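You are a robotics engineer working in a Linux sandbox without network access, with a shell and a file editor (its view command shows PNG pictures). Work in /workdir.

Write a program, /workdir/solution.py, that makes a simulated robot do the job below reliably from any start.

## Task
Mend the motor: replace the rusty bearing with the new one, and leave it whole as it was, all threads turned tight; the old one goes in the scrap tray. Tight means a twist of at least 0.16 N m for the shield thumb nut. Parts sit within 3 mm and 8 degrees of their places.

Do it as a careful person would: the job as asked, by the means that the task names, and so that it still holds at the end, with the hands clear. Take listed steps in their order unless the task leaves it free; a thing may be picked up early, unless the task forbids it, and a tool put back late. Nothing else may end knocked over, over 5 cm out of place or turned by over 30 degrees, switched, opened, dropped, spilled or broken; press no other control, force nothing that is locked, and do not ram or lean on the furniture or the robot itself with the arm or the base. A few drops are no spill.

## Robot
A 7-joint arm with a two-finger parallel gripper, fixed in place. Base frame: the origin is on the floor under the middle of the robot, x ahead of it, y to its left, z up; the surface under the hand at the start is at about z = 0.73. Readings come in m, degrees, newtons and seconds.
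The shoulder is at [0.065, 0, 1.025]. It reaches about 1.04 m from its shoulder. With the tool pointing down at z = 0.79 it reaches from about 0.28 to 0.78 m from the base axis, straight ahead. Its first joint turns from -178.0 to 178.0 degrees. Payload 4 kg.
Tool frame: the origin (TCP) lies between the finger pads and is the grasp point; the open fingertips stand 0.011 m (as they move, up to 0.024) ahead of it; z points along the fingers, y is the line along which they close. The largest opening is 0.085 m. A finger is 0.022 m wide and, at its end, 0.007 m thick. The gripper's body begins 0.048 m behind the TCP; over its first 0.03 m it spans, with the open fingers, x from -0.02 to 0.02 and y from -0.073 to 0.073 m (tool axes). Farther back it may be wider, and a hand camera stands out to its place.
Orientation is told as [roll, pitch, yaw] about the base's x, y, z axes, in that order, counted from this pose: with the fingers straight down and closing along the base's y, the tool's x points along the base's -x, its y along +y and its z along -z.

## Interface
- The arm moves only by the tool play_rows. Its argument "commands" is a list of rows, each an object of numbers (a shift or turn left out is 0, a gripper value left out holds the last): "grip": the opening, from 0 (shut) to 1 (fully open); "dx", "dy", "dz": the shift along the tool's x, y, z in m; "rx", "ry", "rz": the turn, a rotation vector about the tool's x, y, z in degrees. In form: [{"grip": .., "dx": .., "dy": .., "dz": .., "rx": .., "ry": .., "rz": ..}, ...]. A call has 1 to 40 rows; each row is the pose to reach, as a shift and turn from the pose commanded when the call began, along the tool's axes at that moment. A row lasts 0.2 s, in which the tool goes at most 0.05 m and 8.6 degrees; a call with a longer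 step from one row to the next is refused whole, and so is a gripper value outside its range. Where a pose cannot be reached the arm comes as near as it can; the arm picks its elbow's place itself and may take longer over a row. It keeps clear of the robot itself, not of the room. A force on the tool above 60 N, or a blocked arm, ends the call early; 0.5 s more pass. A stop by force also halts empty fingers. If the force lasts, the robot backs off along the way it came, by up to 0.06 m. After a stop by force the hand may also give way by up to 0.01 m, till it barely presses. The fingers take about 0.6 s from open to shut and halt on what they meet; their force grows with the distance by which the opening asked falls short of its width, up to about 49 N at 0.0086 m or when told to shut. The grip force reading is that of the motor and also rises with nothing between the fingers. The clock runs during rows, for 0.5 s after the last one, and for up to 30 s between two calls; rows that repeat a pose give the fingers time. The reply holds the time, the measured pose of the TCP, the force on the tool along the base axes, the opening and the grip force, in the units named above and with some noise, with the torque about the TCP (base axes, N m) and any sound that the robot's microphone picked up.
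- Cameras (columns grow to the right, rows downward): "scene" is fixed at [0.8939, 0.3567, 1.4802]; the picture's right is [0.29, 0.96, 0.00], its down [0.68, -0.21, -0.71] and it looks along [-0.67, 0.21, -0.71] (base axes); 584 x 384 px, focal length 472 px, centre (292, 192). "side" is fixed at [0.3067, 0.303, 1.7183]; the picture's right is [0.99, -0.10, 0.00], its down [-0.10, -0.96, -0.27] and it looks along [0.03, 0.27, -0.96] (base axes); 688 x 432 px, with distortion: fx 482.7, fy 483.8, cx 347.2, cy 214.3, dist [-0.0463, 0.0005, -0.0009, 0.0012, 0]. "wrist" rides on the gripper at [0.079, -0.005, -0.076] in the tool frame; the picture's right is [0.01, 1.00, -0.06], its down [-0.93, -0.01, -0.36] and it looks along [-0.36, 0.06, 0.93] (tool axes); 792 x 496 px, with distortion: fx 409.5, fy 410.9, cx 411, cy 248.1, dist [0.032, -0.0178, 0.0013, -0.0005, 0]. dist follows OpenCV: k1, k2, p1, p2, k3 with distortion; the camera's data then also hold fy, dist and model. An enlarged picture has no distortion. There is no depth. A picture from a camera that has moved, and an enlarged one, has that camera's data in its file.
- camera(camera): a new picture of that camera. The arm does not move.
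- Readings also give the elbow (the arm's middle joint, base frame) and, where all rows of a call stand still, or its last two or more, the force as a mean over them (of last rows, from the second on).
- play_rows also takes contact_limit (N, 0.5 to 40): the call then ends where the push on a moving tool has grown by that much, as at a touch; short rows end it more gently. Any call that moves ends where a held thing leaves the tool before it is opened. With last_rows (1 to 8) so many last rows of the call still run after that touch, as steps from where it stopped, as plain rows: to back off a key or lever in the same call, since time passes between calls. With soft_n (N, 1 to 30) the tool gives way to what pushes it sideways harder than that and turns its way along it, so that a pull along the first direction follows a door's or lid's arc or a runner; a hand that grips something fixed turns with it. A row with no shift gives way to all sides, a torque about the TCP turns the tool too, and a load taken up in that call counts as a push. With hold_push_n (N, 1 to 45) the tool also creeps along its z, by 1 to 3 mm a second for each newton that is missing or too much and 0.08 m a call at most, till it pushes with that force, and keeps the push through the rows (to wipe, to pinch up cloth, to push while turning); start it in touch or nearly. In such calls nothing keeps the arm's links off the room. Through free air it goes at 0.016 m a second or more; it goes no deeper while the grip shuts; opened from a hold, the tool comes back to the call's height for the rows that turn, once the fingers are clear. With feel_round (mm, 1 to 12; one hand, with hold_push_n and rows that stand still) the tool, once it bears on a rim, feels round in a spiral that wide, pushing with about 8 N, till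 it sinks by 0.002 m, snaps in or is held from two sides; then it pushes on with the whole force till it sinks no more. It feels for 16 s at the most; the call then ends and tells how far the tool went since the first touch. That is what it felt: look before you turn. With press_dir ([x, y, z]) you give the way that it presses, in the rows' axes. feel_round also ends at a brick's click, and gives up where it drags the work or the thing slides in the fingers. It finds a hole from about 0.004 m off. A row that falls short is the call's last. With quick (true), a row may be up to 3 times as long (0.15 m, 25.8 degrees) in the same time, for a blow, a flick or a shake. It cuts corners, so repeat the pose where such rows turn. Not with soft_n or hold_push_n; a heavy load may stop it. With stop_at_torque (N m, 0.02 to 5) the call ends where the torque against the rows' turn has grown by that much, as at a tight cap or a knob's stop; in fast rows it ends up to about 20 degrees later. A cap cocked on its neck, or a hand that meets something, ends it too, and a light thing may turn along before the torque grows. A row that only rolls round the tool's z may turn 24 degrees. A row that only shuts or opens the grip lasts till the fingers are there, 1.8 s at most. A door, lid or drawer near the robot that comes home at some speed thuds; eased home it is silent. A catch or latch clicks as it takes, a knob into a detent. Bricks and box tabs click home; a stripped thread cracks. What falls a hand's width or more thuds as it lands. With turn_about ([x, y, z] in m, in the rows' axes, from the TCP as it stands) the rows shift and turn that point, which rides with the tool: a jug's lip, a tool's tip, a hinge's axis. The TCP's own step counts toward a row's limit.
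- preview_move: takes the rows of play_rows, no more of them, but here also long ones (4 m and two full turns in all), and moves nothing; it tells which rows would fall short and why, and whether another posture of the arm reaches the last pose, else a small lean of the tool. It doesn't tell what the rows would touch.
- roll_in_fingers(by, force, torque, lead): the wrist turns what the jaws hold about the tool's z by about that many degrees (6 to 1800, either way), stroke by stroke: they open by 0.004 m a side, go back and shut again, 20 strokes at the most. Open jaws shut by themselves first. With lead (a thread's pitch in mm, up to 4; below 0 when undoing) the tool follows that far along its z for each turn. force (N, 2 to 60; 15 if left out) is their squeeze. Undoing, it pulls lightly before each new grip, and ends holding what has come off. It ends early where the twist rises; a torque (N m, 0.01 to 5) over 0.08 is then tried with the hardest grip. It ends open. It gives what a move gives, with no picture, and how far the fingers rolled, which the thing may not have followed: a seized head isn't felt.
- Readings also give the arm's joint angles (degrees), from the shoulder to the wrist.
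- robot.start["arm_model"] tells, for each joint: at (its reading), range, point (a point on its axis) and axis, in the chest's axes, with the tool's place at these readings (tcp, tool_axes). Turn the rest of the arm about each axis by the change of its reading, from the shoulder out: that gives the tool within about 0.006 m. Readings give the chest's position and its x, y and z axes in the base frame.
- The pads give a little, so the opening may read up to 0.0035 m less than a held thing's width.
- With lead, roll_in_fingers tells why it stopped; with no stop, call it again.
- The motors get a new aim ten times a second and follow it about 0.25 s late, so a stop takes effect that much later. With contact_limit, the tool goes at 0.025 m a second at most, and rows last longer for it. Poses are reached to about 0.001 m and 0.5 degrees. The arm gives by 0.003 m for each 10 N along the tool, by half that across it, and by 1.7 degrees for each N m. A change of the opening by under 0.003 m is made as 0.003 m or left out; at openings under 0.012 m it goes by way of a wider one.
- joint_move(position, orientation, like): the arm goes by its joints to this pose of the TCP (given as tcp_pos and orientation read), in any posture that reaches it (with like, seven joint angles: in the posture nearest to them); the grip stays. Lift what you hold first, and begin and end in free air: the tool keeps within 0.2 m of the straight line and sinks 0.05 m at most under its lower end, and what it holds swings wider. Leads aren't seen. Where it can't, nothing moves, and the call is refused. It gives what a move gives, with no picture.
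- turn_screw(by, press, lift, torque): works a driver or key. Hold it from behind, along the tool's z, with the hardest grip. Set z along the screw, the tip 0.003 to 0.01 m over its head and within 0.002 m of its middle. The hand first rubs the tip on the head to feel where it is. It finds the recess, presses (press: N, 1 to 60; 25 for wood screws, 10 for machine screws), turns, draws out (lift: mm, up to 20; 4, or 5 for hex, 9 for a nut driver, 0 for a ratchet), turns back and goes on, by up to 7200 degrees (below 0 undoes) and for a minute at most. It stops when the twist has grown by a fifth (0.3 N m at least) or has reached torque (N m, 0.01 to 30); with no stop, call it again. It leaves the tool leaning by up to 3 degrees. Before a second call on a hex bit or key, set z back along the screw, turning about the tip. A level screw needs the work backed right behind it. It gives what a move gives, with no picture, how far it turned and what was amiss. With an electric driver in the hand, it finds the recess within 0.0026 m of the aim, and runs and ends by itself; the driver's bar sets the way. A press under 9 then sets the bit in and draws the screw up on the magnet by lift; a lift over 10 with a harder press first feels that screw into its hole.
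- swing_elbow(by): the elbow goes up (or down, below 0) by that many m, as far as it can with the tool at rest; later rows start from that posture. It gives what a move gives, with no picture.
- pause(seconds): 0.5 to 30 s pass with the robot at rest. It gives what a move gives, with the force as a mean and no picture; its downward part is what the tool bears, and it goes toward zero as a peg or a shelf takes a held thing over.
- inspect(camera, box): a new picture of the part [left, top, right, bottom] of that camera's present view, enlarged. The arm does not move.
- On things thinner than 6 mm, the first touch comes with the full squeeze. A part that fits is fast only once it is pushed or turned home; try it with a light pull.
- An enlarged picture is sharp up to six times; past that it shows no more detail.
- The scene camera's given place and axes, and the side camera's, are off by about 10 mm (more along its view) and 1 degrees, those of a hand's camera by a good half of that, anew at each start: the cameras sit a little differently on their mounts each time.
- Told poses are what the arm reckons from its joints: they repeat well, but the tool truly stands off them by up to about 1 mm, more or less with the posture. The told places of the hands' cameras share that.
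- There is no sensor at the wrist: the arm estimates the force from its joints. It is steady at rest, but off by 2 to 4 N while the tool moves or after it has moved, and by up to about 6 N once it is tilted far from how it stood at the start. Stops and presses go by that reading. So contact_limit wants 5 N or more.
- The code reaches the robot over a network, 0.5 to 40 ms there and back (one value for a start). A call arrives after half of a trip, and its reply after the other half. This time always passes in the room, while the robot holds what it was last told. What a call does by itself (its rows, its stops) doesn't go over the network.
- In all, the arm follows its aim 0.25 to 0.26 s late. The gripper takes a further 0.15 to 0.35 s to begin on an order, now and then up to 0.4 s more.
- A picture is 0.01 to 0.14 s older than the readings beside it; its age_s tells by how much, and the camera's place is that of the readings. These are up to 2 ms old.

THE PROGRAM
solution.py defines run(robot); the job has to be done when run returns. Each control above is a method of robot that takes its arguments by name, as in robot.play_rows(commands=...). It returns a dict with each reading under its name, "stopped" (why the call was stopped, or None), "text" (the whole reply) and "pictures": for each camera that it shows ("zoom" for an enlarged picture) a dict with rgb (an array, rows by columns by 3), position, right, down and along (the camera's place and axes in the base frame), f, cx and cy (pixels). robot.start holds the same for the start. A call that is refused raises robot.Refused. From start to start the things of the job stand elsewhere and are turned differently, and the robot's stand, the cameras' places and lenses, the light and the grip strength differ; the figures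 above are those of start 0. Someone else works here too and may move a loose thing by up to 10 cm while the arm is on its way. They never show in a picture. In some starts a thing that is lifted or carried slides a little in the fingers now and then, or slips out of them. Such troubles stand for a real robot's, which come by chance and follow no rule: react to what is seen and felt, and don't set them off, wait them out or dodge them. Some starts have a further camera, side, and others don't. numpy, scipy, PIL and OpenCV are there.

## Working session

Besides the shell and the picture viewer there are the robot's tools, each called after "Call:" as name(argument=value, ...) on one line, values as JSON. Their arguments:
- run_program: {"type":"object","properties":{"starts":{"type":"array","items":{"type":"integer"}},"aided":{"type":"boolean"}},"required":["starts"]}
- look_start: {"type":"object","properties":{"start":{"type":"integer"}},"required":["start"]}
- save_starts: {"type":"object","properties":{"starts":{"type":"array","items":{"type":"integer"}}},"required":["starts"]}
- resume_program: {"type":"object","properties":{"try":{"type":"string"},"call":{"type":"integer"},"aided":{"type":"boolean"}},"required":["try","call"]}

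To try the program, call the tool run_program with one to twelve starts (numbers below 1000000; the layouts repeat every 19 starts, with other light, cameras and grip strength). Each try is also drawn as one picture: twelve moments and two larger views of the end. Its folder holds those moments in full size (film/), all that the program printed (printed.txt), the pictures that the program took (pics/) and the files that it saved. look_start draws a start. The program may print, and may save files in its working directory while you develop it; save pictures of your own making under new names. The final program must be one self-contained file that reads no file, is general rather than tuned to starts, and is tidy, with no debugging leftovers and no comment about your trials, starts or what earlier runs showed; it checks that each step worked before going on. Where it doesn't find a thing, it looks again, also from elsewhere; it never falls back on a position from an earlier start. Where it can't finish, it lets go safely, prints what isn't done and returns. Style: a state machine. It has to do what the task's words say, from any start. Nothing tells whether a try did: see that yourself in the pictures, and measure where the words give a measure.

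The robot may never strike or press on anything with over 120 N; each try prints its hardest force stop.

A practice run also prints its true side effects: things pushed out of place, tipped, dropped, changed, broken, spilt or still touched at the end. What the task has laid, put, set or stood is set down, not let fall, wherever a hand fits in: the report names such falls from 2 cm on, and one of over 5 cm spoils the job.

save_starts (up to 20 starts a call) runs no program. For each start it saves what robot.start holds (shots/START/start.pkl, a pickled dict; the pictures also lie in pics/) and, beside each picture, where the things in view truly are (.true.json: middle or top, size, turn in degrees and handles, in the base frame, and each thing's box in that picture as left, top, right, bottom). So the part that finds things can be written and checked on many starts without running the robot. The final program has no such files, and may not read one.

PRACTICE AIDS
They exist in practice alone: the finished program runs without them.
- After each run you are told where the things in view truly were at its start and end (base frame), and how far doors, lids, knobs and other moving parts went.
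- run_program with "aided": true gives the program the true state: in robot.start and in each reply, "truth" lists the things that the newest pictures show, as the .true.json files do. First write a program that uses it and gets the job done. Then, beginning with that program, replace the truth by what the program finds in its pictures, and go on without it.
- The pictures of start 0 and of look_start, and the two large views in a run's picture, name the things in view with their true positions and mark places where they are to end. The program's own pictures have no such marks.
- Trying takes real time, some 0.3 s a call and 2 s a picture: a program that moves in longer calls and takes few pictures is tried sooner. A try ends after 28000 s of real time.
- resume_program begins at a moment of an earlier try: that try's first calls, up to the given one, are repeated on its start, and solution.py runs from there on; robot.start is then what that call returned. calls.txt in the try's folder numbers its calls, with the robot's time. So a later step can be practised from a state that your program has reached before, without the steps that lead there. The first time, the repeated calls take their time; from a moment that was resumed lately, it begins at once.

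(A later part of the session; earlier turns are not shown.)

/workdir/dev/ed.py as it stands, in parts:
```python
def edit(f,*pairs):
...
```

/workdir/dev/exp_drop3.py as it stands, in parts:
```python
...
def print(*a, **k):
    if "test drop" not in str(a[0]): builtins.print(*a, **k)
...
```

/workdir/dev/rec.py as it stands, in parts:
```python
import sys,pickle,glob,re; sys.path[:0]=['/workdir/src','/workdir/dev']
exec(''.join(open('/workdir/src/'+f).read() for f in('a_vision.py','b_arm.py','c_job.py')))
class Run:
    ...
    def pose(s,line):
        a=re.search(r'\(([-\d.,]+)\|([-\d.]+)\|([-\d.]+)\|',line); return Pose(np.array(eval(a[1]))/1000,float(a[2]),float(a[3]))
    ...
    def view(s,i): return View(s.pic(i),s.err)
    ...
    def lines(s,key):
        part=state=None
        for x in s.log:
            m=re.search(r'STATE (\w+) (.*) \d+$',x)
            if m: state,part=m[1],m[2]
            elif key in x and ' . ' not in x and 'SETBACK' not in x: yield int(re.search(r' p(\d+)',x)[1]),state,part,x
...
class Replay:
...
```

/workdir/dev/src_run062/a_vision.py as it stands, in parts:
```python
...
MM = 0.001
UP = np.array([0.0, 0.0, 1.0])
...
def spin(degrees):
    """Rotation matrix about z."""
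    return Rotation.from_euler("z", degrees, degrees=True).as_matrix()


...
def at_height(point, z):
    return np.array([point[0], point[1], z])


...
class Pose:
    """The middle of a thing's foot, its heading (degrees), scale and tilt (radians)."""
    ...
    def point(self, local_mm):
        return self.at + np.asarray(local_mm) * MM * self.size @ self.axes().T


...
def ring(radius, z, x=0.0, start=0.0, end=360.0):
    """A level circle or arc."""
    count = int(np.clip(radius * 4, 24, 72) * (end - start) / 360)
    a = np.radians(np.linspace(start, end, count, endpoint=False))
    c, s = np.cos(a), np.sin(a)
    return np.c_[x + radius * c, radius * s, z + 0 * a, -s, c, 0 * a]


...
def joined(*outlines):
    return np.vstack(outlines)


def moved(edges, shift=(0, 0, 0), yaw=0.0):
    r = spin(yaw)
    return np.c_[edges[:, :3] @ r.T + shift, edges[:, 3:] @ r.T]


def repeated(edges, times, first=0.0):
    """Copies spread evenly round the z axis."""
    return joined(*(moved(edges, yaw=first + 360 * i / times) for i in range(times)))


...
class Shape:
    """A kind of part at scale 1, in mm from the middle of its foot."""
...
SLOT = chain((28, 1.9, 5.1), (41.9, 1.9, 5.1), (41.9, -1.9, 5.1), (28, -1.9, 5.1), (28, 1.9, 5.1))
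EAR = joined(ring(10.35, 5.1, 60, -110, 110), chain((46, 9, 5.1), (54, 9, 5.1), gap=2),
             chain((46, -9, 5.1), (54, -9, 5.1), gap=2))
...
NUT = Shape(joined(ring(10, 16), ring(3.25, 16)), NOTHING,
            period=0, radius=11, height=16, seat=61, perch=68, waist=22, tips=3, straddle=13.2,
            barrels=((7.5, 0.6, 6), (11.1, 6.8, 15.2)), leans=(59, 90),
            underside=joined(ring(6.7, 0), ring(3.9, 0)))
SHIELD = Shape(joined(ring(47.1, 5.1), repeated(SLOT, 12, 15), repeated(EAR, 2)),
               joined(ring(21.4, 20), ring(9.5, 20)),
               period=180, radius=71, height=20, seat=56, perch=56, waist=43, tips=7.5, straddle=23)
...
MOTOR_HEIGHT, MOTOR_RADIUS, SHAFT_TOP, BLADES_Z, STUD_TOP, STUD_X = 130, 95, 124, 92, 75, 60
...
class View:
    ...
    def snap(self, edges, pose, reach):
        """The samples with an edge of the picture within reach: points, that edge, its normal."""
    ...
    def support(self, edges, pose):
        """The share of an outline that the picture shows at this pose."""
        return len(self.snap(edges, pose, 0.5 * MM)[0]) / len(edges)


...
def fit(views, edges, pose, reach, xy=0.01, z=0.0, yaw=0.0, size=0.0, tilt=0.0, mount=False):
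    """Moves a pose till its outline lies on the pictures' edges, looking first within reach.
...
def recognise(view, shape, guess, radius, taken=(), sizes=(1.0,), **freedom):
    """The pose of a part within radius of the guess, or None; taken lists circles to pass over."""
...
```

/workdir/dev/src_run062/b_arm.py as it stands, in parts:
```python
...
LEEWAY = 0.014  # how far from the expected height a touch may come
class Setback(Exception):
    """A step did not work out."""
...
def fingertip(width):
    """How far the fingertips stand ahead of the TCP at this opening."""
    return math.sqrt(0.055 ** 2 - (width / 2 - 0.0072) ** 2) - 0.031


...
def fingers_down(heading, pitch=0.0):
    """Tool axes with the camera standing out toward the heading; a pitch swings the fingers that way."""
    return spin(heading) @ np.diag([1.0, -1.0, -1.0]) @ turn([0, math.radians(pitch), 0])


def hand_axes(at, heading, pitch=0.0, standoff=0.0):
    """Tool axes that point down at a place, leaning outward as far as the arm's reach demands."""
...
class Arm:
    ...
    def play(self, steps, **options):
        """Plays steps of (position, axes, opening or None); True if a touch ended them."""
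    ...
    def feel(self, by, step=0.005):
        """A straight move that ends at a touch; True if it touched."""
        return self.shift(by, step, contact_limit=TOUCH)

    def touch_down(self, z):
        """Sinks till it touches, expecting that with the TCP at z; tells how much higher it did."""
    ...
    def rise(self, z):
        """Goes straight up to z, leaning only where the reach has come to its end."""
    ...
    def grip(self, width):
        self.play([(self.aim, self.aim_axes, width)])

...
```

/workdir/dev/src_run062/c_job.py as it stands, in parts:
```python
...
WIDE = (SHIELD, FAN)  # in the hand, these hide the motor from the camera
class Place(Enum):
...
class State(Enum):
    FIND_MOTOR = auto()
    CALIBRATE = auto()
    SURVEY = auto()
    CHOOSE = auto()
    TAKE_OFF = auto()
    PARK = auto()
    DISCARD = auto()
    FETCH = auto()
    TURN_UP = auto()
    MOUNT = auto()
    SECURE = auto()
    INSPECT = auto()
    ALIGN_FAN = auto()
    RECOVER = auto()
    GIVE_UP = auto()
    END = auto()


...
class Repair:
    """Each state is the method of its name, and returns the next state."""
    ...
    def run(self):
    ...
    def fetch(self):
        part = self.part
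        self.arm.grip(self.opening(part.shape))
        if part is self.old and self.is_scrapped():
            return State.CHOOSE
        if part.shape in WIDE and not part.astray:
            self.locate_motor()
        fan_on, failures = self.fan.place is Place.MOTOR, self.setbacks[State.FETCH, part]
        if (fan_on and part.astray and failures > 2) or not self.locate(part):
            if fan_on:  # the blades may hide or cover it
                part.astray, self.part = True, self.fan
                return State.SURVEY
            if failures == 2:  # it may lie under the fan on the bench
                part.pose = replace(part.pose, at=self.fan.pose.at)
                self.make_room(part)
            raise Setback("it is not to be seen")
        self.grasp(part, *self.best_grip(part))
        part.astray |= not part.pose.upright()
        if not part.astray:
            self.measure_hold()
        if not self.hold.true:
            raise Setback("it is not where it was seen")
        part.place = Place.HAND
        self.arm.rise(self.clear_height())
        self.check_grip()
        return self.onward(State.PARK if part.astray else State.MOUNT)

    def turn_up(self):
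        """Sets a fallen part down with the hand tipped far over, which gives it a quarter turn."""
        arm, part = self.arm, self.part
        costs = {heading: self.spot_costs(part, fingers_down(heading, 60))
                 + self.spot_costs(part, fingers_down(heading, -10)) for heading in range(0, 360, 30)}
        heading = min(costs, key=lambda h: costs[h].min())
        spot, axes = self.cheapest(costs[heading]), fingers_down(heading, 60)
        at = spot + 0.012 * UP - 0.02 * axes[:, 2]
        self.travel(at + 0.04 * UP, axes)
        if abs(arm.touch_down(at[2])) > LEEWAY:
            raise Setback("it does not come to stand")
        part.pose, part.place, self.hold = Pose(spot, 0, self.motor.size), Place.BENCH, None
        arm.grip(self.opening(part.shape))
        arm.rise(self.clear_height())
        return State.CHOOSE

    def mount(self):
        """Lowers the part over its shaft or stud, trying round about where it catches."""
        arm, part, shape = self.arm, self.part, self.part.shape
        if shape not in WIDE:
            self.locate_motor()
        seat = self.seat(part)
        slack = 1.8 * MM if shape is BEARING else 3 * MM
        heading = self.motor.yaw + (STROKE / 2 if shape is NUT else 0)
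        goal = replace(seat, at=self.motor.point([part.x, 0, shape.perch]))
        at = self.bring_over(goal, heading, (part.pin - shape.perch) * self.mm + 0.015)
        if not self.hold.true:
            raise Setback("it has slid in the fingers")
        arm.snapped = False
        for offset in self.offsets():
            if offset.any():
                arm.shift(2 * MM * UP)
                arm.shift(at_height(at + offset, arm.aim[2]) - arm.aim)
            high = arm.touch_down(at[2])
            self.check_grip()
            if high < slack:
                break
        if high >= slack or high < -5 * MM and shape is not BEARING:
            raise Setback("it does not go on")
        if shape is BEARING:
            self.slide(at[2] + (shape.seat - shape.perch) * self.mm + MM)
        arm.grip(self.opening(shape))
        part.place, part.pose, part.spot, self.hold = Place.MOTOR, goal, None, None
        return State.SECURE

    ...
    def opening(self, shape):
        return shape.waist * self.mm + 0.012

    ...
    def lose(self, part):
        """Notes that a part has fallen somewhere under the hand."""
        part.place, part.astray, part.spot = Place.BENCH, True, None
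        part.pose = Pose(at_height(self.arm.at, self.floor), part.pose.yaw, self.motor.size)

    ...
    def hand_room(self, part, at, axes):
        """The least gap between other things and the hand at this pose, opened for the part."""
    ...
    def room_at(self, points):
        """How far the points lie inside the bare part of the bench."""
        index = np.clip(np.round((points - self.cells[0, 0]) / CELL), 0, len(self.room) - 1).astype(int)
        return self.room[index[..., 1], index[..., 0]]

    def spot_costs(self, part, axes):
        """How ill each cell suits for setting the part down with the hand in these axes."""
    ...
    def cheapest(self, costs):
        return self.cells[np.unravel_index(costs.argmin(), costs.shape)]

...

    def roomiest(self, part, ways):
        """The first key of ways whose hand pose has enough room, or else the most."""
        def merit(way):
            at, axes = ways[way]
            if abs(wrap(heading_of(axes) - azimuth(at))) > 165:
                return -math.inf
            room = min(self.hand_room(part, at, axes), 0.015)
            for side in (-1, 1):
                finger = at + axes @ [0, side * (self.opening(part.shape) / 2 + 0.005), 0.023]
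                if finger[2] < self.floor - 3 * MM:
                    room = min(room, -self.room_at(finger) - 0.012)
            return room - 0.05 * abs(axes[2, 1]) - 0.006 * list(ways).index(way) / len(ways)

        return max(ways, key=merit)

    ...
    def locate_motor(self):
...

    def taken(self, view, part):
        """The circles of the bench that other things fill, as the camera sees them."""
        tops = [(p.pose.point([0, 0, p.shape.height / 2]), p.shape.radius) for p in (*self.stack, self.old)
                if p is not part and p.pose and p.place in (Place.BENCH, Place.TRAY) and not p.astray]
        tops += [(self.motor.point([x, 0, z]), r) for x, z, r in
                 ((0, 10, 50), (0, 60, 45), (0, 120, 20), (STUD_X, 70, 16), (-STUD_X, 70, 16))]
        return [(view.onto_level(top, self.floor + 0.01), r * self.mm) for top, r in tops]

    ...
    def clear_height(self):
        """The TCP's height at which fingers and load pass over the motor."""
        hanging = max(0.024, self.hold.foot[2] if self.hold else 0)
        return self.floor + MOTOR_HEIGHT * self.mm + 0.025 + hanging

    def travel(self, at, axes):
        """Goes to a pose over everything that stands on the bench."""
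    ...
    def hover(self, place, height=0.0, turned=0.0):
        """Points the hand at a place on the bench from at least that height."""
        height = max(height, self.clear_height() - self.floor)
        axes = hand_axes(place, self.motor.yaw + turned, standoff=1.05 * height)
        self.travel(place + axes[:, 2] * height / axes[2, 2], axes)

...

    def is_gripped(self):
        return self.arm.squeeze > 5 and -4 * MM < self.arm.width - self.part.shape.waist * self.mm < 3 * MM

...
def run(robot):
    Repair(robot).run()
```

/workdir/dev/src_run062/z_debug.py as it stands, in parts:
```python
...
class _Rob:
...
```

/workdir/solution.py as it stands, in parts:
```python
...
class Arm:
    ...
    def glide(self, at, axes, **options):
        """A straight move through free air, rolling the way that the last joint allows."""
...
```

View /tmp/m.png

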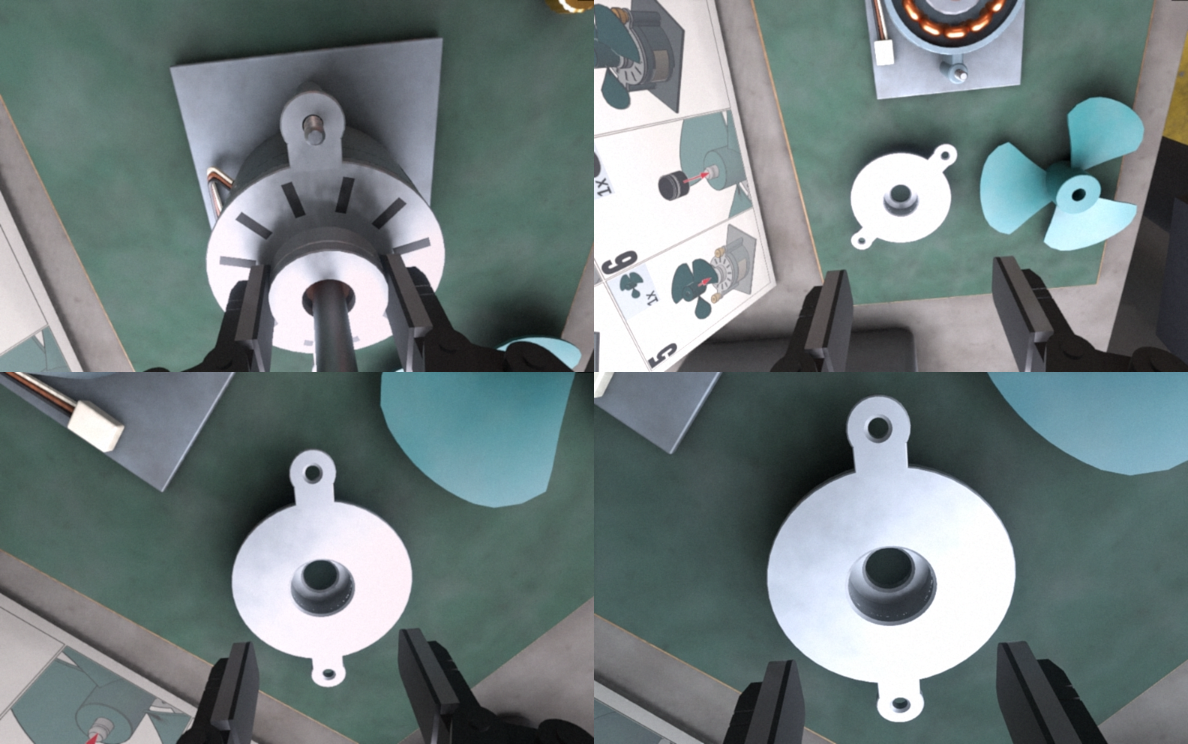

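```bash
cd /workdir && grep -H "left the tool" runs/*/printed.txt | sed 's/: stopped.*//; s#runs/##; s#/printed.txt##' | awk -F'[_:]' '{print $2": "$3}' | sort | uniq -c | awk '{$1="";printf "%s;",$0}'; echo; sed -n '/^class Shape/,/^class View/p' src/a_vision.py | head -120; sed -n '/^def recognise_askew/,/^def /p' src/a_vision.py
```

```text
 start0: stroke t 594.5 p [0.1842, 0.5781, 0.8364] o [0.2, -0.5, 130.8] F [-0.5, 0.2, -0.6] T [0.13, 0.13, 0.16] w 0.0151 0.1 j7 -120.3 stopped in row 6; start110: DISCARD, rusty bearing; start111: PARK, first nut; start112: TAKE; start112: TURN; start116: FETCH, second nut; start116: PARK, first nut; start117: TURN; start120: FETCH, rusty bearing; start122: FETCH, shield; start123: FETCH, cap; start123: FETCH, new bearing; start123: TURN; start200: FETCH, shield; start206: FETCH, fan; start206: PARK, fan; start207: DISCARD, rusty bearing; start209: MOUNT, first nut; start209: PARK, shield; start301: FETCH, fan; start301: FETCH, second nut; start301: SECURE, cap; start301: TAKE; start320: FETCH, second nut; start327: FETCH, cap; start340: FETCH, shield; start344: PARK, shield; start345: PARK, fan; start359: FETCH, shield; start42: SECURE, cap; start44: FETCH, cap; start44: MOUNT, cap; start46: PARK, second nut; start47: SECURE, cap; start50: SECURE, cap; start50: SECURE, new bearing;
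class Shape:
    """A kind of part at scale 1, in mm from the middle of its foot."""
    face: np.ndarray    # the nearly level outline that it is searched by
    detail: np.ndarray  # further edges, for the exact fit
    period: float       # turn after which it looks the same; 0 if round
    radius: float
    height: float
    seat: float         # height of its foot on the motor
    perch: float        # the same before it is pressed or screwed home
    waist: float        # diameter where it is gripped
    tips: float         # height of the fingertips in that grip
    straddle: float     # opening at which the fingertips stand on its top
    # Only of a part that can land any way up:
    barrels: tuple = ()  # radius, low and high of each of its cylinders
    leans: tuple = ()    # the angles at which it can lie
    underside: np.ndarray = None


NOTHING = np.zeros((0, 6))
BLADE = chain((16.6, -11.2, 13.2), (31, -22.9, 13.3), (52.9, -43.9, 13.1), (62.7, -40.9, 15.1),
              (72.1, -33.1, 16.6), (78, -20, 18.8), (80.4, 0, 21.8), (78.1, 19.3, 24.5),
              (72.3, 33, 26.6), (62.9, 41, 28.4), (53, 44, 29.9), (31.5, 23.6, 29.9),
              (16.5, 11.3, 29.8))
SLOT = chain((28, 1.9, 5.1), (41.9, 1.9, 5.1), (41.9, -1.9, 5.1), (28, -1.9, 5.1), (28, 1.9, 5.1))
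EAR = joined(ring(10.35, 5.1, 60, -110, 110), chain((46, 9, 5.1), (54, 9, 5.1), gap=2),
             chain((46, -9, 5.1), (54, -9, 5.1), gap=2))

CAP = Shape(ring(10, 15), ring(11, 14),
            period=0, radius=11, height=15, seat=115, perch=117, waist=22, tips=2, straddle=13.2,
            barrels=((11, 0.4, 10), (11, 11.3, 14)), leans=(90,),
            underside=joined(ring(7, 0), ring(6, 1)))
FAN = Shape(repeated(BLADE, 3, 90), ring(18.5, 44),
            period=120, radius=81, height=44, seat=70, perch=70, waist=38, tips=32.5, straddle=20)
NUT = Shape(joined(ring(10, 16), ring(3.25, 16)), NOTHING,
            period=0, radius=11, height=16, seat=61, perch=68, waist=22, tips=3, straddle=13.2,
            barrels=((7.5, 0.6, 6), (11.1, 6.8, 15.2)), leans=(59, 90),
            underside=joined(ring(6.7, 0), ring(3.9, 0)))
SHIELD = Shape(joined(ring(47.1, 5.1), repeated(SLOT, 12, 15), repeated(EAR, 2)),
               joined(ring(21.4, 20), ring(9.5, 20)),
               period=180, radius=71, height=20, seat=56, perch=56, waist=43, tips=7.5, straddle=23)
BEARING = Shape(joined(*(ring(r, 10) for r in (15.5, 12.95, 8.45, 5.9))), NOTHING,
                period=0, radius=16, height=10, seat=60, perch=121, waist=32, tips=1.2, straddle=19.3)

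MOTOR_HEIGHT, MOTOR_RADIUS, SHAFT_TOP, BLADES_Z, STUD_TOP, STUD_X = 130, 95, 124, 92, 75, 60
PLATE = repeated(chain((79.9, -61.75, 5), (79.9, 61.75, 5), (-79.9, 61.75, 5), gap=6), 2)
HOUSING = joined(ring(47, 56), ring(43.2, 56), repeated(ring(6.1, 56, STUD_X), 2))
STUDS = repeated(ring(2.1, STUD_TOP, STUD_X), 2)
SHAFT = ring(4.5, SHAFT_TOP)


# ---------------------------------------------------------------- vision

MOUNT_ERROR = np.array([0.006, 0.006, 0.015, 0.01, 0.01, 0.01])  # likely size, m and radians


def sample(image, pixels):
    grid = np.clip(pixels, -1e4, 1e4).astype(np.float32)
    return cv2.remap(image, grid, None, cv2.INTER_LINEAR, borderMode=cv2.BORDER_REPLICATE)


def slopes(image):
    return [cv2.Sobel(image, cv2.CV_32F, *way, scale=0.125) for way in ((1, 0), (0, 1))]


def tint(colours):
    """The shares of red, green and blue, which shade leaves alone."""
    return (colours + 3) / (colours + 3).sum(-1, keepdims=True)


class View:
def recognise_askew(view, shape, guess, radius, taken):
    """Like recognise, for a part that may lean on something."""
    edges = joined(shape.face, shape.detail)

    def refined(pose):
        for reach in (shape.radius / 10 + 1.5, 2.5):
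            pose = fit([view], edges, pose, reach * MM, z=0.02, yaw=8 * bool(shape.period), tilt=0.2)
        hidden = covered(pose.at, taken) or abs(pose.at[2] - guess.at[2]) > shape.radius
        return 0 if hidden else view.support(edges, pose) - 0.1 * math.hypot(*pose.tilt), pose

    matches = [(0.6, None)]
    for index, lean in enumerate(np.radians([0, 16, 32, 48])):
        for heading in np.linspace(0, 360, 6 * index or 1, endpoint=False):
            leaning = replace(guess, at=guess.at + shape.radius * MM * lean ** 2 * UP,
                              tilt=tuple(spin(heading)[:2, 0] * lean))
            matches += map(refined, search(view, edges, leaning, radius, shape.period, (1,), taken)[:1])
    return max(matches, key=itemgetter(0))[1]


def outline_from(view, shape, pose):
```

```bash
cd /workdir && sed -n '/^class Pose/,/^def ring/p' src/a_vision.py | head -40; sed -n '/    def support/,/^    def /p' src/a_vision.py; sed -n '/^def recognise(/,/^def /p' src/a_vision.py; ls dev | tr '\n' ' '
cat > dev/snap.py <<'E'
import sys; sys.path.insert(0,'/workdir/dev')
from rec import *
r=Run(sys.argv[1]); N=int(sys.argv[2])
class Stop(BaseException): pass
class Rp(Replay):
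    def __getattr__(s,name):
        if s.i>N: raise Stop
        return Replay.__getattr__(s,name)
job=Repair(Rp(r))
try: job.run()
except Stop: pass
P=lambda p: p and (p.at,p.yaw,p.size,p.tilt)
pickle.dump(dict(parts={p.name:(p.place.name,p.secured,p.astray,p.twist,P(p.pose),p.spot) for p in (*job.stack,job.old)},motor=P(job.motor),tray=P(job.tray),cells=job.cells,room=job.room,err=job.arm.camera_error),open('/workdir/dev/snap.pkl','wb'))
print({p.name:(p.place.name,p.astray) for p in job.stack})
E
python3 dev/snap.py 063_start344 241
python3 - <<'E'
import sys; sys.path.insert(0,'/workdir/dev')
from rec import *
S=repeated(SLOT,12,15)
for d in sorted(glob.glob('/workdir/runs/063*'))+sorted(glob.glob('/workdir/runs/047*'))+['/030_start200','/030_start209']:
    r=Run(d.split('/')[-1]); out=[]
    for p,st,part,x in r.lines(' locate '):
        if part=='shield':
            v=r.view(p); po=r.pose(x); out.append((round(v.support(S,po),2),round(v.support(SHIELD.detail,po),2),round(v.support(joined(SHIELD.face,SHIELD.detail),po),2)))
    print(d[-3:],out,end='; ')
E
```

```text
class Pose:
    """The middle of a thing's foot, its heading (degrees), scale and tilt (radians)."""
    at: np.ndarray
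    yaw: float = 0.0
    size: float = 1.0
    tilt: tuple = (0.0, 0.0)

    def axes(self):
        return turn([*self.tilt, 0]) @ spin(self.yaw)

    def upright(self):
        return self.axes()[2, 2] > 0.65

    def point(self, local_mm):
        return self.at + np.asarray(local_mm) * MM * self.size @ self.axes().T


# ---------------------------------------------------------------- outlines
# An outline is an array of edge samples, each a point (mm) and a tangent.

def ring(radius, z, x=0.0, start=0.0, end=360.0):
    def support(self, edges, pose):
        """The share of an outline that the picture shows at this pose."""
        return len(self.snap(edges, pose, 0.5 * MM)[0]) / len(edges)


def summits(scores, places, radius, taken, spacing):
    """The six best cells of a map within radius of its middle, outside the circles in taken."""
    scores = np.where(apart(places, places.mean((0, 1))) < radius, scores, -np.inf)
    for at, r in taken:
        scores[apart(places, at) < r] = -np.inf
    for _ in range(6):
        peak = np.unravel_index(scores.argmax(), scores.shape)
        if np.isfinite(scores[peak]):
            yield peak
        scores[apart(places, places[peak]) < spacing] = -np.inf


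def search(view, face, guess, radius, period, sizes, taken):
    """The likeliest poses of an outline within radius of the guess and tilted like it, best first."""
    span = np.linalg.norm(face[:, :2], axis=1).max() * MM * guess.size
    cell = max(span / 35, 0.8 * MM)
    centre = face[:, 2].mean() * UP
    middle, points = guess.point(centre), face[:, :3] - centre
    colours, valid, places = view.from_above(middle, radius + span * max(sizes), cell)
    gx, gy = slopes(colours)
    field = ((gx + 1j * gy) ** 2).sum(-1)
    field = ndimage.gaussian_filter(field / (np.abs(field) + 60) * valid, 0.8)
    shape = [fft.next_fast_len(len(field))] * 2
    spectrum = fft.fft2(field, shape)
    yaws = guess.yaw + (np.arange(-period / 2, period / 2, 4.0) if period else np.zeros(1))
    trials = [(yaw, size) for yaw in yaws for size in sizes]
    best, which = np.full(field.shape, -1.0), np.zeros(field.shape, int)
    for index, (yaw, size) in enumerate(trials):
        trial = Pose(middle, yaw, guess.size * size, guess.tilt)
        flat = view.onto_level(trial.point(points), middle[2])
        along = (view.onto_level(trial.point(points + face[:, 3:]), middle[2]) - flat) @ [1, 1j, 0]
        cells = np.round((flat - middle) / cell).astype(int)
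        stamp = np.zeros(shape, np.complex64)
        np.add.at(stamp, (cells[:, 1], cells[:, 0]), -(along / np.abs(along)) ** 2)
        score = fft.ifft2(spectrum * fft.fft2(stamp).conj()).real[:len(field), :len(field)]
        which[score > best] = index
        best = np.maximum(best, score)
    poses = []
    for peak in summits(best, places, radius, taken, 0.4 * span):
        yaw, size = trials[which[peak]]
        poses.append(Pose(places[peak] - (middle - guess.at) * size, yaw, guess.size * size, guess.tilt))
    return poses


def fit(views, edges, pose, reach, xy=0.01, z=0.0, yaw=0.0, size=0.0, tilt=0.0, mount=False):
    """Moves a pose till its outline lies on the pictures' edges, looking first within reach.

    The named values say how far each quantity may plausibly change. With mount, the error of
    the camera's mount is solved too, and left in the views.
    """
    spread = np.r_[xy, xy, z, yaw, size, tilt, tilt, MOUNT_ERROR * mount]
    free, error = np.flatnonzero(spread), views[0].error
    scales = [view.pixels_per_m(pose.point(edges[:, :3].mean(0))) for view in views]

    def apply(values):
def recognise(view, shape, guess, radius, taken=(), sizes=(1.0,), **freedom):
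    """The pose of a part within radius of the guess, or None; taken lists circles to pass over."""
    def refined(pose):
        return fit([view], shape.face, pose, 3 * MM, yaw=5 * bool(shape.period), **freedom)

    def merit(pose):
        return 0 if covered(pose.at, taken) else view.support(shape.face, pose)

    best = refined(guess)
    if merit(best) < 0.75:
        poses = search(view, shape.face, guess, radius, shape.period, sizes, taken)
        best = max([best, *map(refined, poses)], key=merit)
    return best if merit(best) > 0.5 else None


def recognise_askew(view, shape, guess, radius, taken):
ba.pkl ba.py ed.py exp7.py exp_align.py exp_drop.py exp_drop2.py exp_drop3.py exp_flip.py exp_t2.py exp_tight.py exp_underfan.py exp_wring.py inhand.py lib.py mk_resume.py mont.py rec.py rolls.py rolls2.py solution_final2.py src_before_021 src_final1 src_final2 src_run025 src_run029 src_run031 src_run032 src_run047 src_run062 starts.py t1.py t2.py t3.py t4.py t5.py t_324.py t_ask.py t_att.py t_col.py t_fp.py t_hold.py t_house.py t_moves.py t_spots.py t_tray.py tight.py track.py truth.py vis.py wring.py PARK, shield: stopped in row 5: the held thing left the tool; the commanded pose is now the measured one
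{'new bearing': ('BENCH', False), 'shield': ('BENCH', True), 'first nut': ('BENCH', False), 'second nut': ('BENCH', False), 'fan': ('BENCH', False), 'cap': ('BENCH', False)}
329 [(0.91, 0.81, 0.88)]; 344 [(0.0, 0.02, 0.38), (0.01, 0.02, 0.24), (0.01, 0.03, 0.38), (0.0, 0.02, 0.22), (0.0, 0.01, 0.38), (0.0, 0.04, 0.32)]; 350 [(0.91, 0.85, 0.9)]; 351 [(0.89, 0.69, 0.84)]; 352 [(0.91, 0.82, 0.82)]; 353 [(0.92, 0.82, 0.89)]; 354 [(0.89, 0.72, 0.85)]; 355 [(0.9, 0.8, 0.83)]; 356 [(0.91, 0.94, 0.92)]; 357 [(0.89, 0.73, 0.85)]; 358 [(0.92, 0.85, 0.88)]; 359 [(0.91, 0.83, 0.87), (0.91, 0.95, 0.85), (0.9, 0.83, 0.87)]; 312 [(0.9, 0.8, 0.87)]; 313 [(0.91, 0.78, 0.87)]; 314 [(0.9, 0.79, 0.85)]; 315 [(0.91, 0.85, 0.9)]; 316 [(0.91, 0.79, 0.88)]; 317 [(0.89, 0.81, 0.88)]; 318 [(0.92, 0.94, 0.92)]; 319 [(0.91, 0.8, 0.88)]; 320 [(0.9, 0.82, 0.82)]; 321 [(0.91, 0.78, 0.88)]; 322 [(0.91, 0.84, 0.89)]; 323 [(0.91, 0.75, 0.86)]; 200 [(0.9, 0.81, 0.86), (0.89, 0.73, 0.85), (0.9, 0.83, 0.89), (0.9, 0.83, 0.86)]; 209 [(0.48, 0.23, 0.45), (0.91, 0.87, 0.87)]; 
```

```bash
cd /workdir && python3 - <<'E'
import sys; sys.path.insert(0,'/workdir/dev')
from rec import *
r=Run('063_start344'); print(r.motor)
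RIM=joined(ring(47.1,5.1),repeated(EAR,2))
for p in (51,52,53):
    v=r.view(p); po=Pose(np.array([.284,.5452,r.motor.at[2]]),-55.3,r.motor.size)
    E=moved(RIM,[0,0,14.9]); po=fit([v],E,po,3*MM,yaw=5,z=0.01)
    print(p,po.at.round(4),round(v.support(E,po),2),[(x,round(v.support(ring(x,20),po),2)) for x in (15.5,16,16.5,17,17.5,18)])
E
python3 - <<'E'
import sys; sys.path.insert(0,'/workdir/dev')
from ed import edit
edit('a_vision.py',('''BEARING = Shape(''','''POCKET = ring(17, 20)  # the bearing's seat in a shield that lies on its hub
UPTURNED = replace(SHIELD, face=joined(ring(47.1, 20), moved(repeated(EAR, 2), [0, 0, 14.9]), POCKET))
BEARING = Shape('''))
edit('c_job.py',('''    TURN_UP = auto()
''','''    TURN_UP = auto()
    TURN_OVER = auto()
'''),
('''        if part.shape in WIDE and not part.astray:
            self.locate_motor()
''','''        if part is self.shield and part.astray and self.is_upturned():
            return State.TURN_OVER
        if part.shape in WIDE and not part.astray:
            self.locate_motor()
'''),
('''        costs = {heading: self.spot_costs(part, fingers_down(heading, 60))
''','''        at = spot + 0.012''','''        spot, heading = self.tipping_spot(part)
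        axes = fingers_down(heading, 60)
'''),
('''    def mount(self):
''','''    def turn_over(self):
        """Lifts the upturned shield by one ear, stands it on the other and lays it down the far way."""
        arm, shield, length = self.arm, self.shield, (STUD_X + SHIELD.radius) * self.mm
        grips = {x: (shield.pose.point([x, 0, 8]) + fingertip(0.02) * UP, shield.pose.yaw + 180 * (x < 0))
                 for x in (-STUD_X, STUD_X)}
        ways = {x: (at, hand_axes(at + 0.05 * UP, heading)) for x, (at, heading) in grips.items()}
        at, axes = ways[self.roomiest(shield, ways)]
        spot, heading = self.tipping_spot(shield)
        toe = spot + spin(heading) @ [length / 2, 0, 0]

        def leaning(angle, pitch):
            return toe - length * fingers_down(heading, angle)[:, 2], fingers_down(heading, pitch), None

        arm.grip(self.opening(NUT))
        self.travel(at + 0.05 * UP, axes)
        if arm.feel(at - arm.aim):
            raise Setback("the fingers met something on their way down")
        arm.grip(0)
        if abs(arm.width - EAR_WIDTH * self.mm) > 4 * MM:
            raise Setback("its ear is not in the fingers")
        arm.rise(self.floor + 0.26)
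        shield.pose = replace(shield.pose, at=spot)
        self.travel(toe + 0.26 * UP, fingers_down(heading, 85))
        if abs(arm.touch_down(self.floor + length)) > LEEWAY:
            raise Setback("it does not come to stand")
        arm.play([leaning(angle, min(85, 120 - 1.4 * angle)) for angle in range(4, 83, 2)])
        arm.grip(self.opening(NUT))
        arm.rise(self.clear_height())
        return State.FETCH

    def mount(self):
'''),
('''    def roomiest(self''','''    def tipping_spot(self, part):
        """The best place and heading for setting the part down with the hand tipped far over."""
        costs = {heading: self.spot_costs(part, fingers_down(heading, 60))
                 + self.spot_costs(part, fingers_down(heading, -10)) for heading in range(0, 360, 30)}
        heading = min(costs, key=lambda h: costs[h].min())
        return self.cheapest(costs[heading]), heading

    def roomiest(self'''),
('''    def taken(self''','''    def is_upturned(self):
        """Looks whether the fallen shield lies on its hub, and notes where."""
        pose = self.shield.pose
        for height in (0.22, 0.0):
            guess = Pose(at_height(pose.at, self.floor), pose.yaw, self.motor.size)
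            self.hover(guess.at, height)
            view = self.arm.view()
            pose = recognise(view, UPTURNED, guess, 0.16, self.taken(view, self.shield), z=0.01, tilt=0.1)
            if not pose or view.support(POCKET, pose) < 0.6:
                return False
        self.shield.pose = pose
        return True

    def taken(self'''))
edit('a_vision.py',('''PLATE = repeated''','''EAR_WIDTH = 20.7
PLATE = repeated'''))
E
cat > dev/resume_snap.py <<'E'

def run(robot):
    S = pickle.load(open("/workdir/dev/snap.pkl", "rb")); job = Repair(_Rob(robot))
    for p in (*job.stack, job.old):
        pl, p.secured, p.astray, p.twist, po, p.spot = S["parts"][p.name]; p.place = Place[pl]; p.pose = po and Pose(*po)
    job.motor, job.tray, job.cells, job.room, job.arm.camera_error = Pose(*S["motor"]), Pose(*S["tray"]), S["cells"], S["room"], S["err"]
    job.find_motor = lambda: State.CHOOSE
    try: job.run()
    except KeyboardInterrupt: print("stopped by hook")
    except Exception: print(traceback.format_exc()[-900:])
    finally: pickle.dump(_REC, open("rec.pkl", "wb"))
E
python3 - <<'E'
import sys; sys.path.insert(0,'/workdir/dev')
from rec import *
r=Run('063_start344'); S=pickle.load(open('/workdir/dev/snap.pkl','rb')); job=Repair(Replay(r))
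for p in (*job.stack, job.old):
    pl, p.secured, p.astray, p.twist, po, p.spot = S["parts"][p.name]; p.place = Place[pl]; p.pose = po and Pose(*po)
job.motor, job.tray, job.cells, job.room = Pose(*S["motor"]), Pose(*S["tray"]), S["cells"], S["room"]
sp,h=job.tipping_spot(job.shield); print(sp,h,job.room_at(sp),job.hand_room(job.shield,sp,fingers_down(h,60)))
E
```

```text
Pose(at=array([0.4514, 0.47  , 0.7413]), yaw=-8.3, size=1.0126, tilt=(0.0, 0.0))
51 [0.2852 0.5448 0.7428] 0.91 [(15.5, 0.68), (16, 0.75), (16.5, 0.73), (17, 0.69), (17.5, 0.51), (18, 0.19)]
52 [0.284  0.5451 0.7411] 0.91 [(15.5, 0.34), (16, 0.44), (16.5, 0.52), (17, 0.79), (17.5, 0.73), (18, 0.61)]
53 [0.2839 0.5452 0.7408] 0.93 [(15.5, 0.42), (16, 0.59), (16.5, 0.41), (17, 0.53), (17.5, 0.89), (18, 0.65)]
[0.28281795 0.56116245 0.74126097] 0 0.08009993757800316 0.016766283631231022
```

```bash
cd /workdir && python3 - <<'E'
import sys; sys.path.insert(0,'/workdir/dev')
from ed import edit
edit('a_vision.py',('ring(17, 20)','ring(17.4, 20)'))
edit('c_job.py',('POCKET, pose) < 0.6','POCKET, pose) < 0.45'),
('''    def turn_over(self):
''','''    def mount(self):''','''    def turn_over(self):
        """Lifts the upturned shield by one ear, stands it on the other and lays it down the far way."""
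        arm, shield, length = self.arm, self.shield, (STUD_X + SHIELD.radius) * self.mm
        spot, heading = self.tipping_spot(shield)
        ways = {}
        for side in (shield.pose.yaw, shield.pose.yaw + 180):
            at = replace(shield.pose, yaw=side).point([STUD_X, 0, 8]) + fingertip(EAR_WIDTH * self.mm) * UP
            ways[side] = at, hand_axes(at + 0.05 * UP, side)
        at, axes = ways[self.roomiest(shield, ways)]
        arm.grip(EAR_WIDTH * self.mm + 0.012)
        self.travel(at + 0.05 * UP, axes)
        if arm.feel(at - arm.aim):
            raise Setback("the fingers met something on their way down")
        arm.grip(0)
        if abs(arm.width - EAR_WIDTH * self.mm) > 4 * MM:
            raise Setback("its ear is not in the fingers")
        toe, axes = spot + spin(heading) @ [length / 2, 0, 0], fingers_down(heading, 85)
        arm.rise(self.floor + 0.28)
        arm.glide(toe + 0.28 * UP + 0.01 * axes[:, 2], axes)
        shield.pose = replace(shield.pose, at=spot)
        if abs(arm.touch_down(self.floor + length)) > LEEWAY:
            raise Setback("it does not come to stand")
        length = arm.aim[2] - self.floor - MM  # the ear pivots between the pads from here on
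        arm.play([(toe - length * fingers_down(heading, lean)[:, 2],
                   fingers_down(heading, min(85, 120 - 1.4 * lean)), None) for lean in range(2, 82, 2)])
        arm.grip(EAR_WIDTH * self.mm + 0.012)
        arm.rise(self.clear_height())
        return State.FETCH

'''))
E
./build.sh 'name=="park" or s.setbacks.total()>1'; cat dev/resume_snap.py >> solution.py; awk 'length>110' src/[abc]*.py
python3 - <<'E'
import sys; sys.path.insert(0,'/workdir/dev')
from rec import *
for d in sorted(glob.glob('/workdir/runs/063*'))+['/030_start200','/030_start209']:
    r=Run(d.split('/')[-1]); out=[]
    for p,st,part,x in list(r.lines(' locate ')):
        if part=='shield' and len(out)<6:
            for q in (p-2,p-1):
                v=r.view(q); po=r.pose(x); po=recognise(v,UPTURNED,Pose(at_height(po.at,r.motor.at[2]),po.yaw,po.size),0.16,[(r.motor.at,0.06)],z=0.01,tilt=0.1)
                out.append(po and (round(v.support(POCKET,po),2),round(1000*(po.at[2]-r.motor.at[2]))))
    print(d[-3:],out,end='; ')
E
```

```text
1771 solution.py
329 [(0.0, -14), None]; 344 [(0.65, 1), (0.78, 0), None, (0.59, 1), (0.54, 1), (0.75, 0)]; 350 [(0.36, 1), None]; 351 [None, (0.0, -15)]; 352 [(0.1, -13), None]; 353 [(0.0, -13), None]; 354 [None, (0.04, -14)]; 355 [(0.01, -15), None]; 356 [(0.36, -2), None]; 357 [(0.42, -1), (0.0, -12)]; 358 [(0.0, -14), None]; 359 [(0.0, -14), None, (0.0, -14), None, (0.0, -14), None]; 200 [(0.42, -6), None, (0.43, -10), None, (0.14, -13), None]; 209 [None, None, (0.0, -13), None]; 
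```

Call:
resume_program(try="063_start344", call=241)

```text
start 344: the program ran to its end; ended at 575 s after 54 calls; force stops 0; side effects: none; picture: runs/064_start344/film.png
truly, at the start (base frame, m): new bearing middle [0.584, 0.349, 0.745], turned -8.0 degrees; motor end shield middle [0.451, 0.468, 0.807], turned -8.0 degrees; motor fan middle [0.452, 0.475, 0.833], turned -8.0 degrees; shield thumb nut middle [0.511, 0.46, 0.81], turned -8.0 degrees; shaft cap middle [0.451, 0.468, 0.863], turned -8.0 degrees; motor scrap top [0.699, 0.332, 0.744], turned -8.0 degrees
truly, at the end (base frame, m): new bearing middle [0.584, 0.349, 0.745], turned -8.0 degrees; motor end shield middle [0.263, 0.564, 0.75], turned 172.0 degrees; motor fan middle [0.264, 0.395, 0.762], turned -8.0 degrees; shield thumb nut middle [0.529, 0.34, 0.748], turned -100.0 degrees; shield thumb nut middle [0.626, 0.424, 0.748], turned -174.0 degrees; shaft cap middle [0.583, 0.421, 0.747], turned 24.0 degrees; rusty bearing middle [0.45, 0.468, 0.806], turned -8.0 degrees; motor scrap top [0.7, 0.332, 0.744], turned -8.0 degrees; fan motor middle [0.45, 0.468, 0.803], turned -8.0 degrees; motor job board middle [0.45, 0.459, 0.734], turned -8.0 degrees; motor leaflet middle [0.425, 0.763, 0.861], turned -13.0 degrees; blue shirt middle [0.0, 0.718, 0.776], its own corners (two of the hem, then the upper outer ends) [[0.095, 0.713, 0.736], [-0.013, 0.701, 0.734], [0.098, 0.834, 0.744], [0.06, 0.649, 0.733]], the middle of its top edge [-0.104, 0.766, 0.737], 12% lying open; washing basket middle [-0.005, 0.741, 0.77], turned 82.0 degrees
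stopped by hook
```

```bash
cd /workdir && sed -n '/STATE turn_over/,/STATE park/p' runs/064_start344/log.txt | cut -c1-150 | grep -v pause | head -24;  grep "locate" runs/064_start344/log.txt
```

```text
   8  469.1 p2   STATE turn_over shield 738
   9  500.2 p2       . play_ 1 284.9,544.7,921.8 o 0.1,0.0,171.5 F -1.8,1.5,0.1 w 33.1 0.1 j3 -18   
  10  502.5 p2       . play_ 9 265.9,571.0,921.0 o -0.1,0.0,-117.8 F -1.3,-1.0,0.2 w 33.1 0.1 j3 -32   
  11  504.0 p2       . swing 0 266.1,571.1,922.0 o -0.1,0.0,-118.0 F -1.5,1.3,-1.5 w 33.1 0.0 j3 -11   
  12  504.7 p2       . joint 0 266.1,571.1,922.0 o -0.1,0.0,-118.0 F -1.5,1.3,-1.6 w 33.1 0.1 j3 -11   
  13  506.8 p2       . play_ 8 249.3,594.2,922.2 o 0.0,0.0,-55.2 F -1.6,0.2,-0.9 w 33.1 0.0 j3 -24   
  14  507.9 p2       . play_ 3 249.6,594.5,823.3 o 0.0,0.0,-55.4 F -1.5,0.2,1.0 w 33.1 0.0 j3 -23   
  15  510.6 p2       . play_ 11 249.2,594.3,773.1 o 0.0,0.0,-55.4 F -1.2,0.2,0.4 w 33.1 0.0 j3 -22   
  16  511.7 p2       . play_ 1 249.0,594.3,773.1 o 0.0,-0.1,-55.4 F -1.4,-0.1,0.5 w 20.0 47.6 j3 -22   
  17  514.0 p2       . play_ 9 248.9,594.8,1021.7 o -0.1,0.1,-55.3 F -1.9,-1.5,-0.4 w 20.0 48.1 j3 -24   
  18  516.3 p2       . play_ 9 286.3,583.3,1020.7 o 28.3,3.2,-96.0 F -2.3,1.6,-1.8 w 20.0 48.3 j3 -6   
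  19  518.6 p2       . play_ 9 321.7,572.8,1020.6 o 45.2,38.5,-121.7 F -1.5,2.0,1.1 w 20.0 48.0 j3 15   
  20  520.9 p2       . play_ 9 359.1,561.4,1020.6 o 0.3,84.8,-179.5 F -1.2,4.3,0.9 w 20.0 47.6 j3 34   
  21  522.8 p2       . swing 0 358.8,561.4,1020.4 o 1.1,84.7,-178.8 F -1.1,2.8,-0.2 w 20.0 48.0 j3 2   
  22  523.5 p2       . joint 0 359.2,561.2,1020.7 o 0.9,84.8,-179.0 F -1.4,3.7,-0.3 w 20.0 47.6 j3 2   
  23  529.8 p2       . play_ 29 359.1,561.4,880.2 o 1.0,84.8,-179.0 F -1.2,2.4,2.0 w 20.0 47.4 j3 3   
  24  532.0 p2       . play_ 11 359.4,561.7,873.4 o 1.4,84.8,-178.5 F 0.9,4.1,3.1 w 20.0 47.5 j3 3 stopped in row 8: the force on the tool chang  
  25  540.5 p2       . play_ 40 223.8,564.0,771.6 o -0.6,10.6,179.6 F 1.5,0.9,8.5 w 20.3 48.2 j3 -34   
  26  541.6 p2       . play_ 1 219.0,561.8,765.9 o -0.2,7.8,179.9 F -2.3,1.0,4.3 w 33.1 0.3 j3 -36   
  27  543.3 p2       . play_ 6 219.3,560.8,921.9 o -0.1,7.9,179.9 F -0.3,0.0,-1.3 w 33.1 0.0 j3 -42   
  27  543.3 p2   STATE fetch shield 844
  28  544.4 p2       . play_ 1 220.1,561.5,921.8 o 0.0,7.9,179.9 F -0.6,-0.8,-1.6 w 56.0 0.1 j3 -42   
  29  545.5 p2       . play_ 3 282.8,560.7,960.5 o -0.1,0.0,171.7 F -2.2,0.7,0.6 w 56.0 0.0 j3 -43   
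  30  547.2 p2       . swing 0 283.0,561.3,961.0 o 0.0,0.1,171.6 F -2.7,0.8,0.8 w 56.0 0.2 j3 -15   
  41  557.7 p6     locate (280.4,563.2,741.3|-0.3|1.0126|0.0,0.0) []
```

View /workdir/runs/064_start344/film.png

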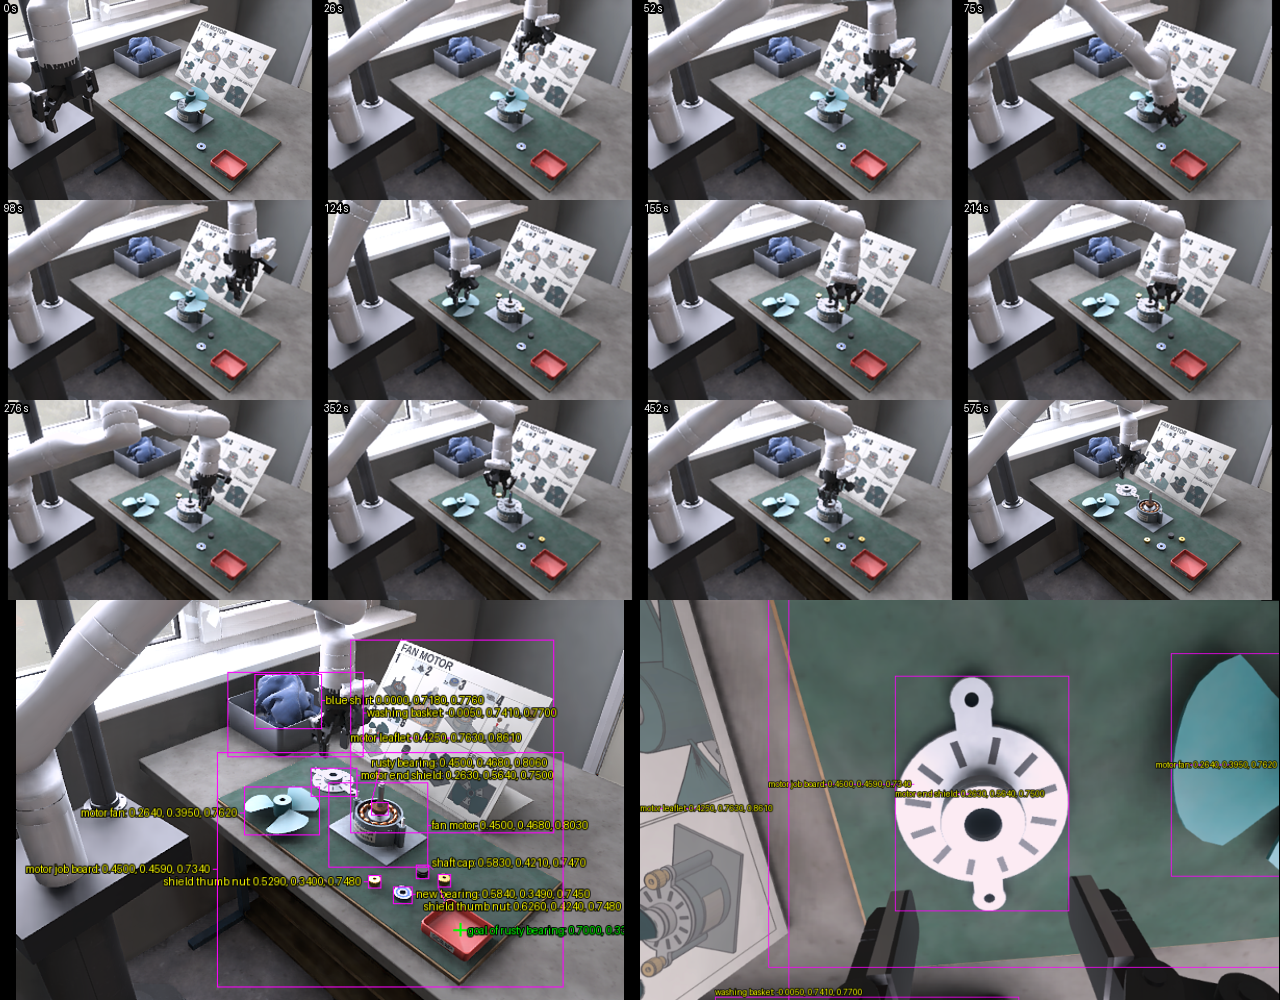

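```bash
cd /workdir && python3 - <<'E'
import sys; sys.path.insert(0,'/workdir/dev')
from ed import edit
edit('c_job.py',('if not pose or view.support(POCKET, pose) < 0.45:','if not pose or view.support(UPTURNED.face, pose) < 0.7 or view.support(POCKET, pose) < 0.4:'),
('''    def turn_over(self):
''','''    def mount(self):''','''    def turn_over(self):
        """Lifts the upturned shield by one ear, stands it on the other and lays it down the far way."""
        arm, length = self.arm, (STUD_X + SHIELD.radius) * self.mm
        spot, heading = self.tipping_spot(self.shield)
        toe, axes = spot + spin(heading) @ [length / 2, 0, 0], fingers_down(heading, 85)
        self.grasp_ear()
        try:
            arm.rise(self.floor + 0.28)
            arm.glide(toe + 0.28 * UP + 0.01 * axes[:, 2], axes)
            if abs(arm.touch_down(self.floor + length)) > LEEWAY:
                raise Setback("it does not come to stand")
            length = arm.aim[2] - self.floor - MM  # the ear pivots between the pads from here on
            arm.play([(toe - length * fingers_down(heading, lean)[:, 2],
                       fingers_down(heading, min(85, 120 - 1.4 * lean)), None) for lean in range(2, 82, 2)])
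        except Setback:
            if arm.width > 0.015:
                arm.touch_down(self.floor + 0.04)
            raise
        finally:
            self.lose(self.shield)
        arm.grip(arm.width + 0.012)
        arm.rise(self.clear_height())
        return State.FETCH

'''),
('''    def is_gripped(self):''','''    def grasp_ear(self):
        """Grips the upturned shield across the ear that has the more room."""
        arm, pose, width, ways = self.arm, self.shield.pose, EAR_WIDTH * self.mm, {}
        for side in (pose.yaw, pose.yaw + 180):
            at = replace(pose, yaw=side).point([STUD_X, 0, 8]) + fingertip(width) * UP
            ways[side] = at, hand_axes(at + 0.05 * UP, side)
        at, axes = ways[self.roomiest(self.shield, ways)]
        arm.grip(width + 0.012)
        self.travel(at + 0.05 * UP, axes)
        if arm.feel(at - arm.aim):
            raise Setback("the fingers met something on their way down")
        arm.grip(0)
        if abs(arm.width - width) > 4 * MM:
            raise Setback("its ear is not in the fingers")

    def is_gripped(self):'''))
E
./build.sh; cat dev/resume_snap.py >> solution.py; awk 'length>110' src/[abc]*.py
python3 - <<'E'
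import sys; sys.path.insert(0,'/workdir/dev')
from rec import *
for d in ['063_start344','063_start350','063_start356','063_start357','030_start200']:
    r=Run(d); out=[]
    for p,st,part,x in list(r.lines(' locate ')):
        if part=='shield' and len(out)<6:
            for q in (p-2,p-1):
                v=r.view(q); po=r.pose(x); po=recognise(v,UPTURNED,Pose(at_height(po.at,r.motor.at[2]),po.yaw,po.size),0.16,[(r.motor.at,0.06)],z=0.01,tilt=0.1)
                out.append(po and (round(v.support(POCKET,po),2),round(v.support(UPTURNED.face,po),2)))
    print(d[-3:],out)
E
grep -B3 -A6 "blocked" runs/063_start356/log.txt | cut -c1-140 | head -14
```

```text
1781 solution.py
344 [(0.65, 0.82), (0.78, 0.86), None, (0.59, 0.66), (0.54, 0.79), (0.75, 0.86)]
350 [(0.36, 0.58), None]
356 [(0.36, 0.62), None]
357 [(0.42, 0.55), (0.0, 0.6)]
200 [(0.42, 0.53), None, (0.43, 0.55), None, (0.14, 0.65), None]
 762 1293.6 p149     . joint 0 152.5,619.3,901.6 o 0.1,-0.1,-170.1 F 1.6,-0.2,-0.2 w 47.3 0.1 j3 4   
 763 1294.6 p149     . pause 0 152.5,619.3,901.6 o 0.1,-0.1,-170.1 F 1.6,-0.4,-0.2 w 47.3 0.1 j3 4   
 765 1294.6 p151   locate_motor (152.3,619.7,731.9|9.8|0.9328|0.0,0.0) []
 766 1296.7 p151     . play_ 6 28.1,516.8,942.7 o -0.3,0.0,-170.2 F -0.4,-0.6,-0.7 w 47.3 0.0 j3 3 stopped in row 6: the arm was blocked (ar
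 766 1296.7 p151 SETBACK locate stopped in row 6: the arm was blocked (arm near the robot's body); the commanded pose is now the measured on
 766 1296.7 p151 SETBACK fetch stopped in row 6: the arm was blocked (arm near the robot's body); the commanded pose is now the measured one
 766 1296.7 p151 STATE recover fan 2264
 767 1297.4 p151     . play_ 1 29.9,516.9,941.9 o -0.2,0.0,-170.3 F 0.3,0.3,-0.6 w 47.3 0.0 j3 3   
 768 1298.1 p151     . play_ 1 29.9,516.9,941.7 o -0.2,0.0,-170.2 F 0.3,0.2,-0.6 w 47.3 0.1 j3 3   
 768 1298.1 p151 STATE choose fan 2265
 768 1298.1 p151 STATE fetch fan 2265
 769 1298.9 p151     . play_ 1 29.8,516.9,941.8 o -0.2,0.0,-170.2 F 0.2,0.2,-0.6 w 47.3 0.1 j3 3   
```

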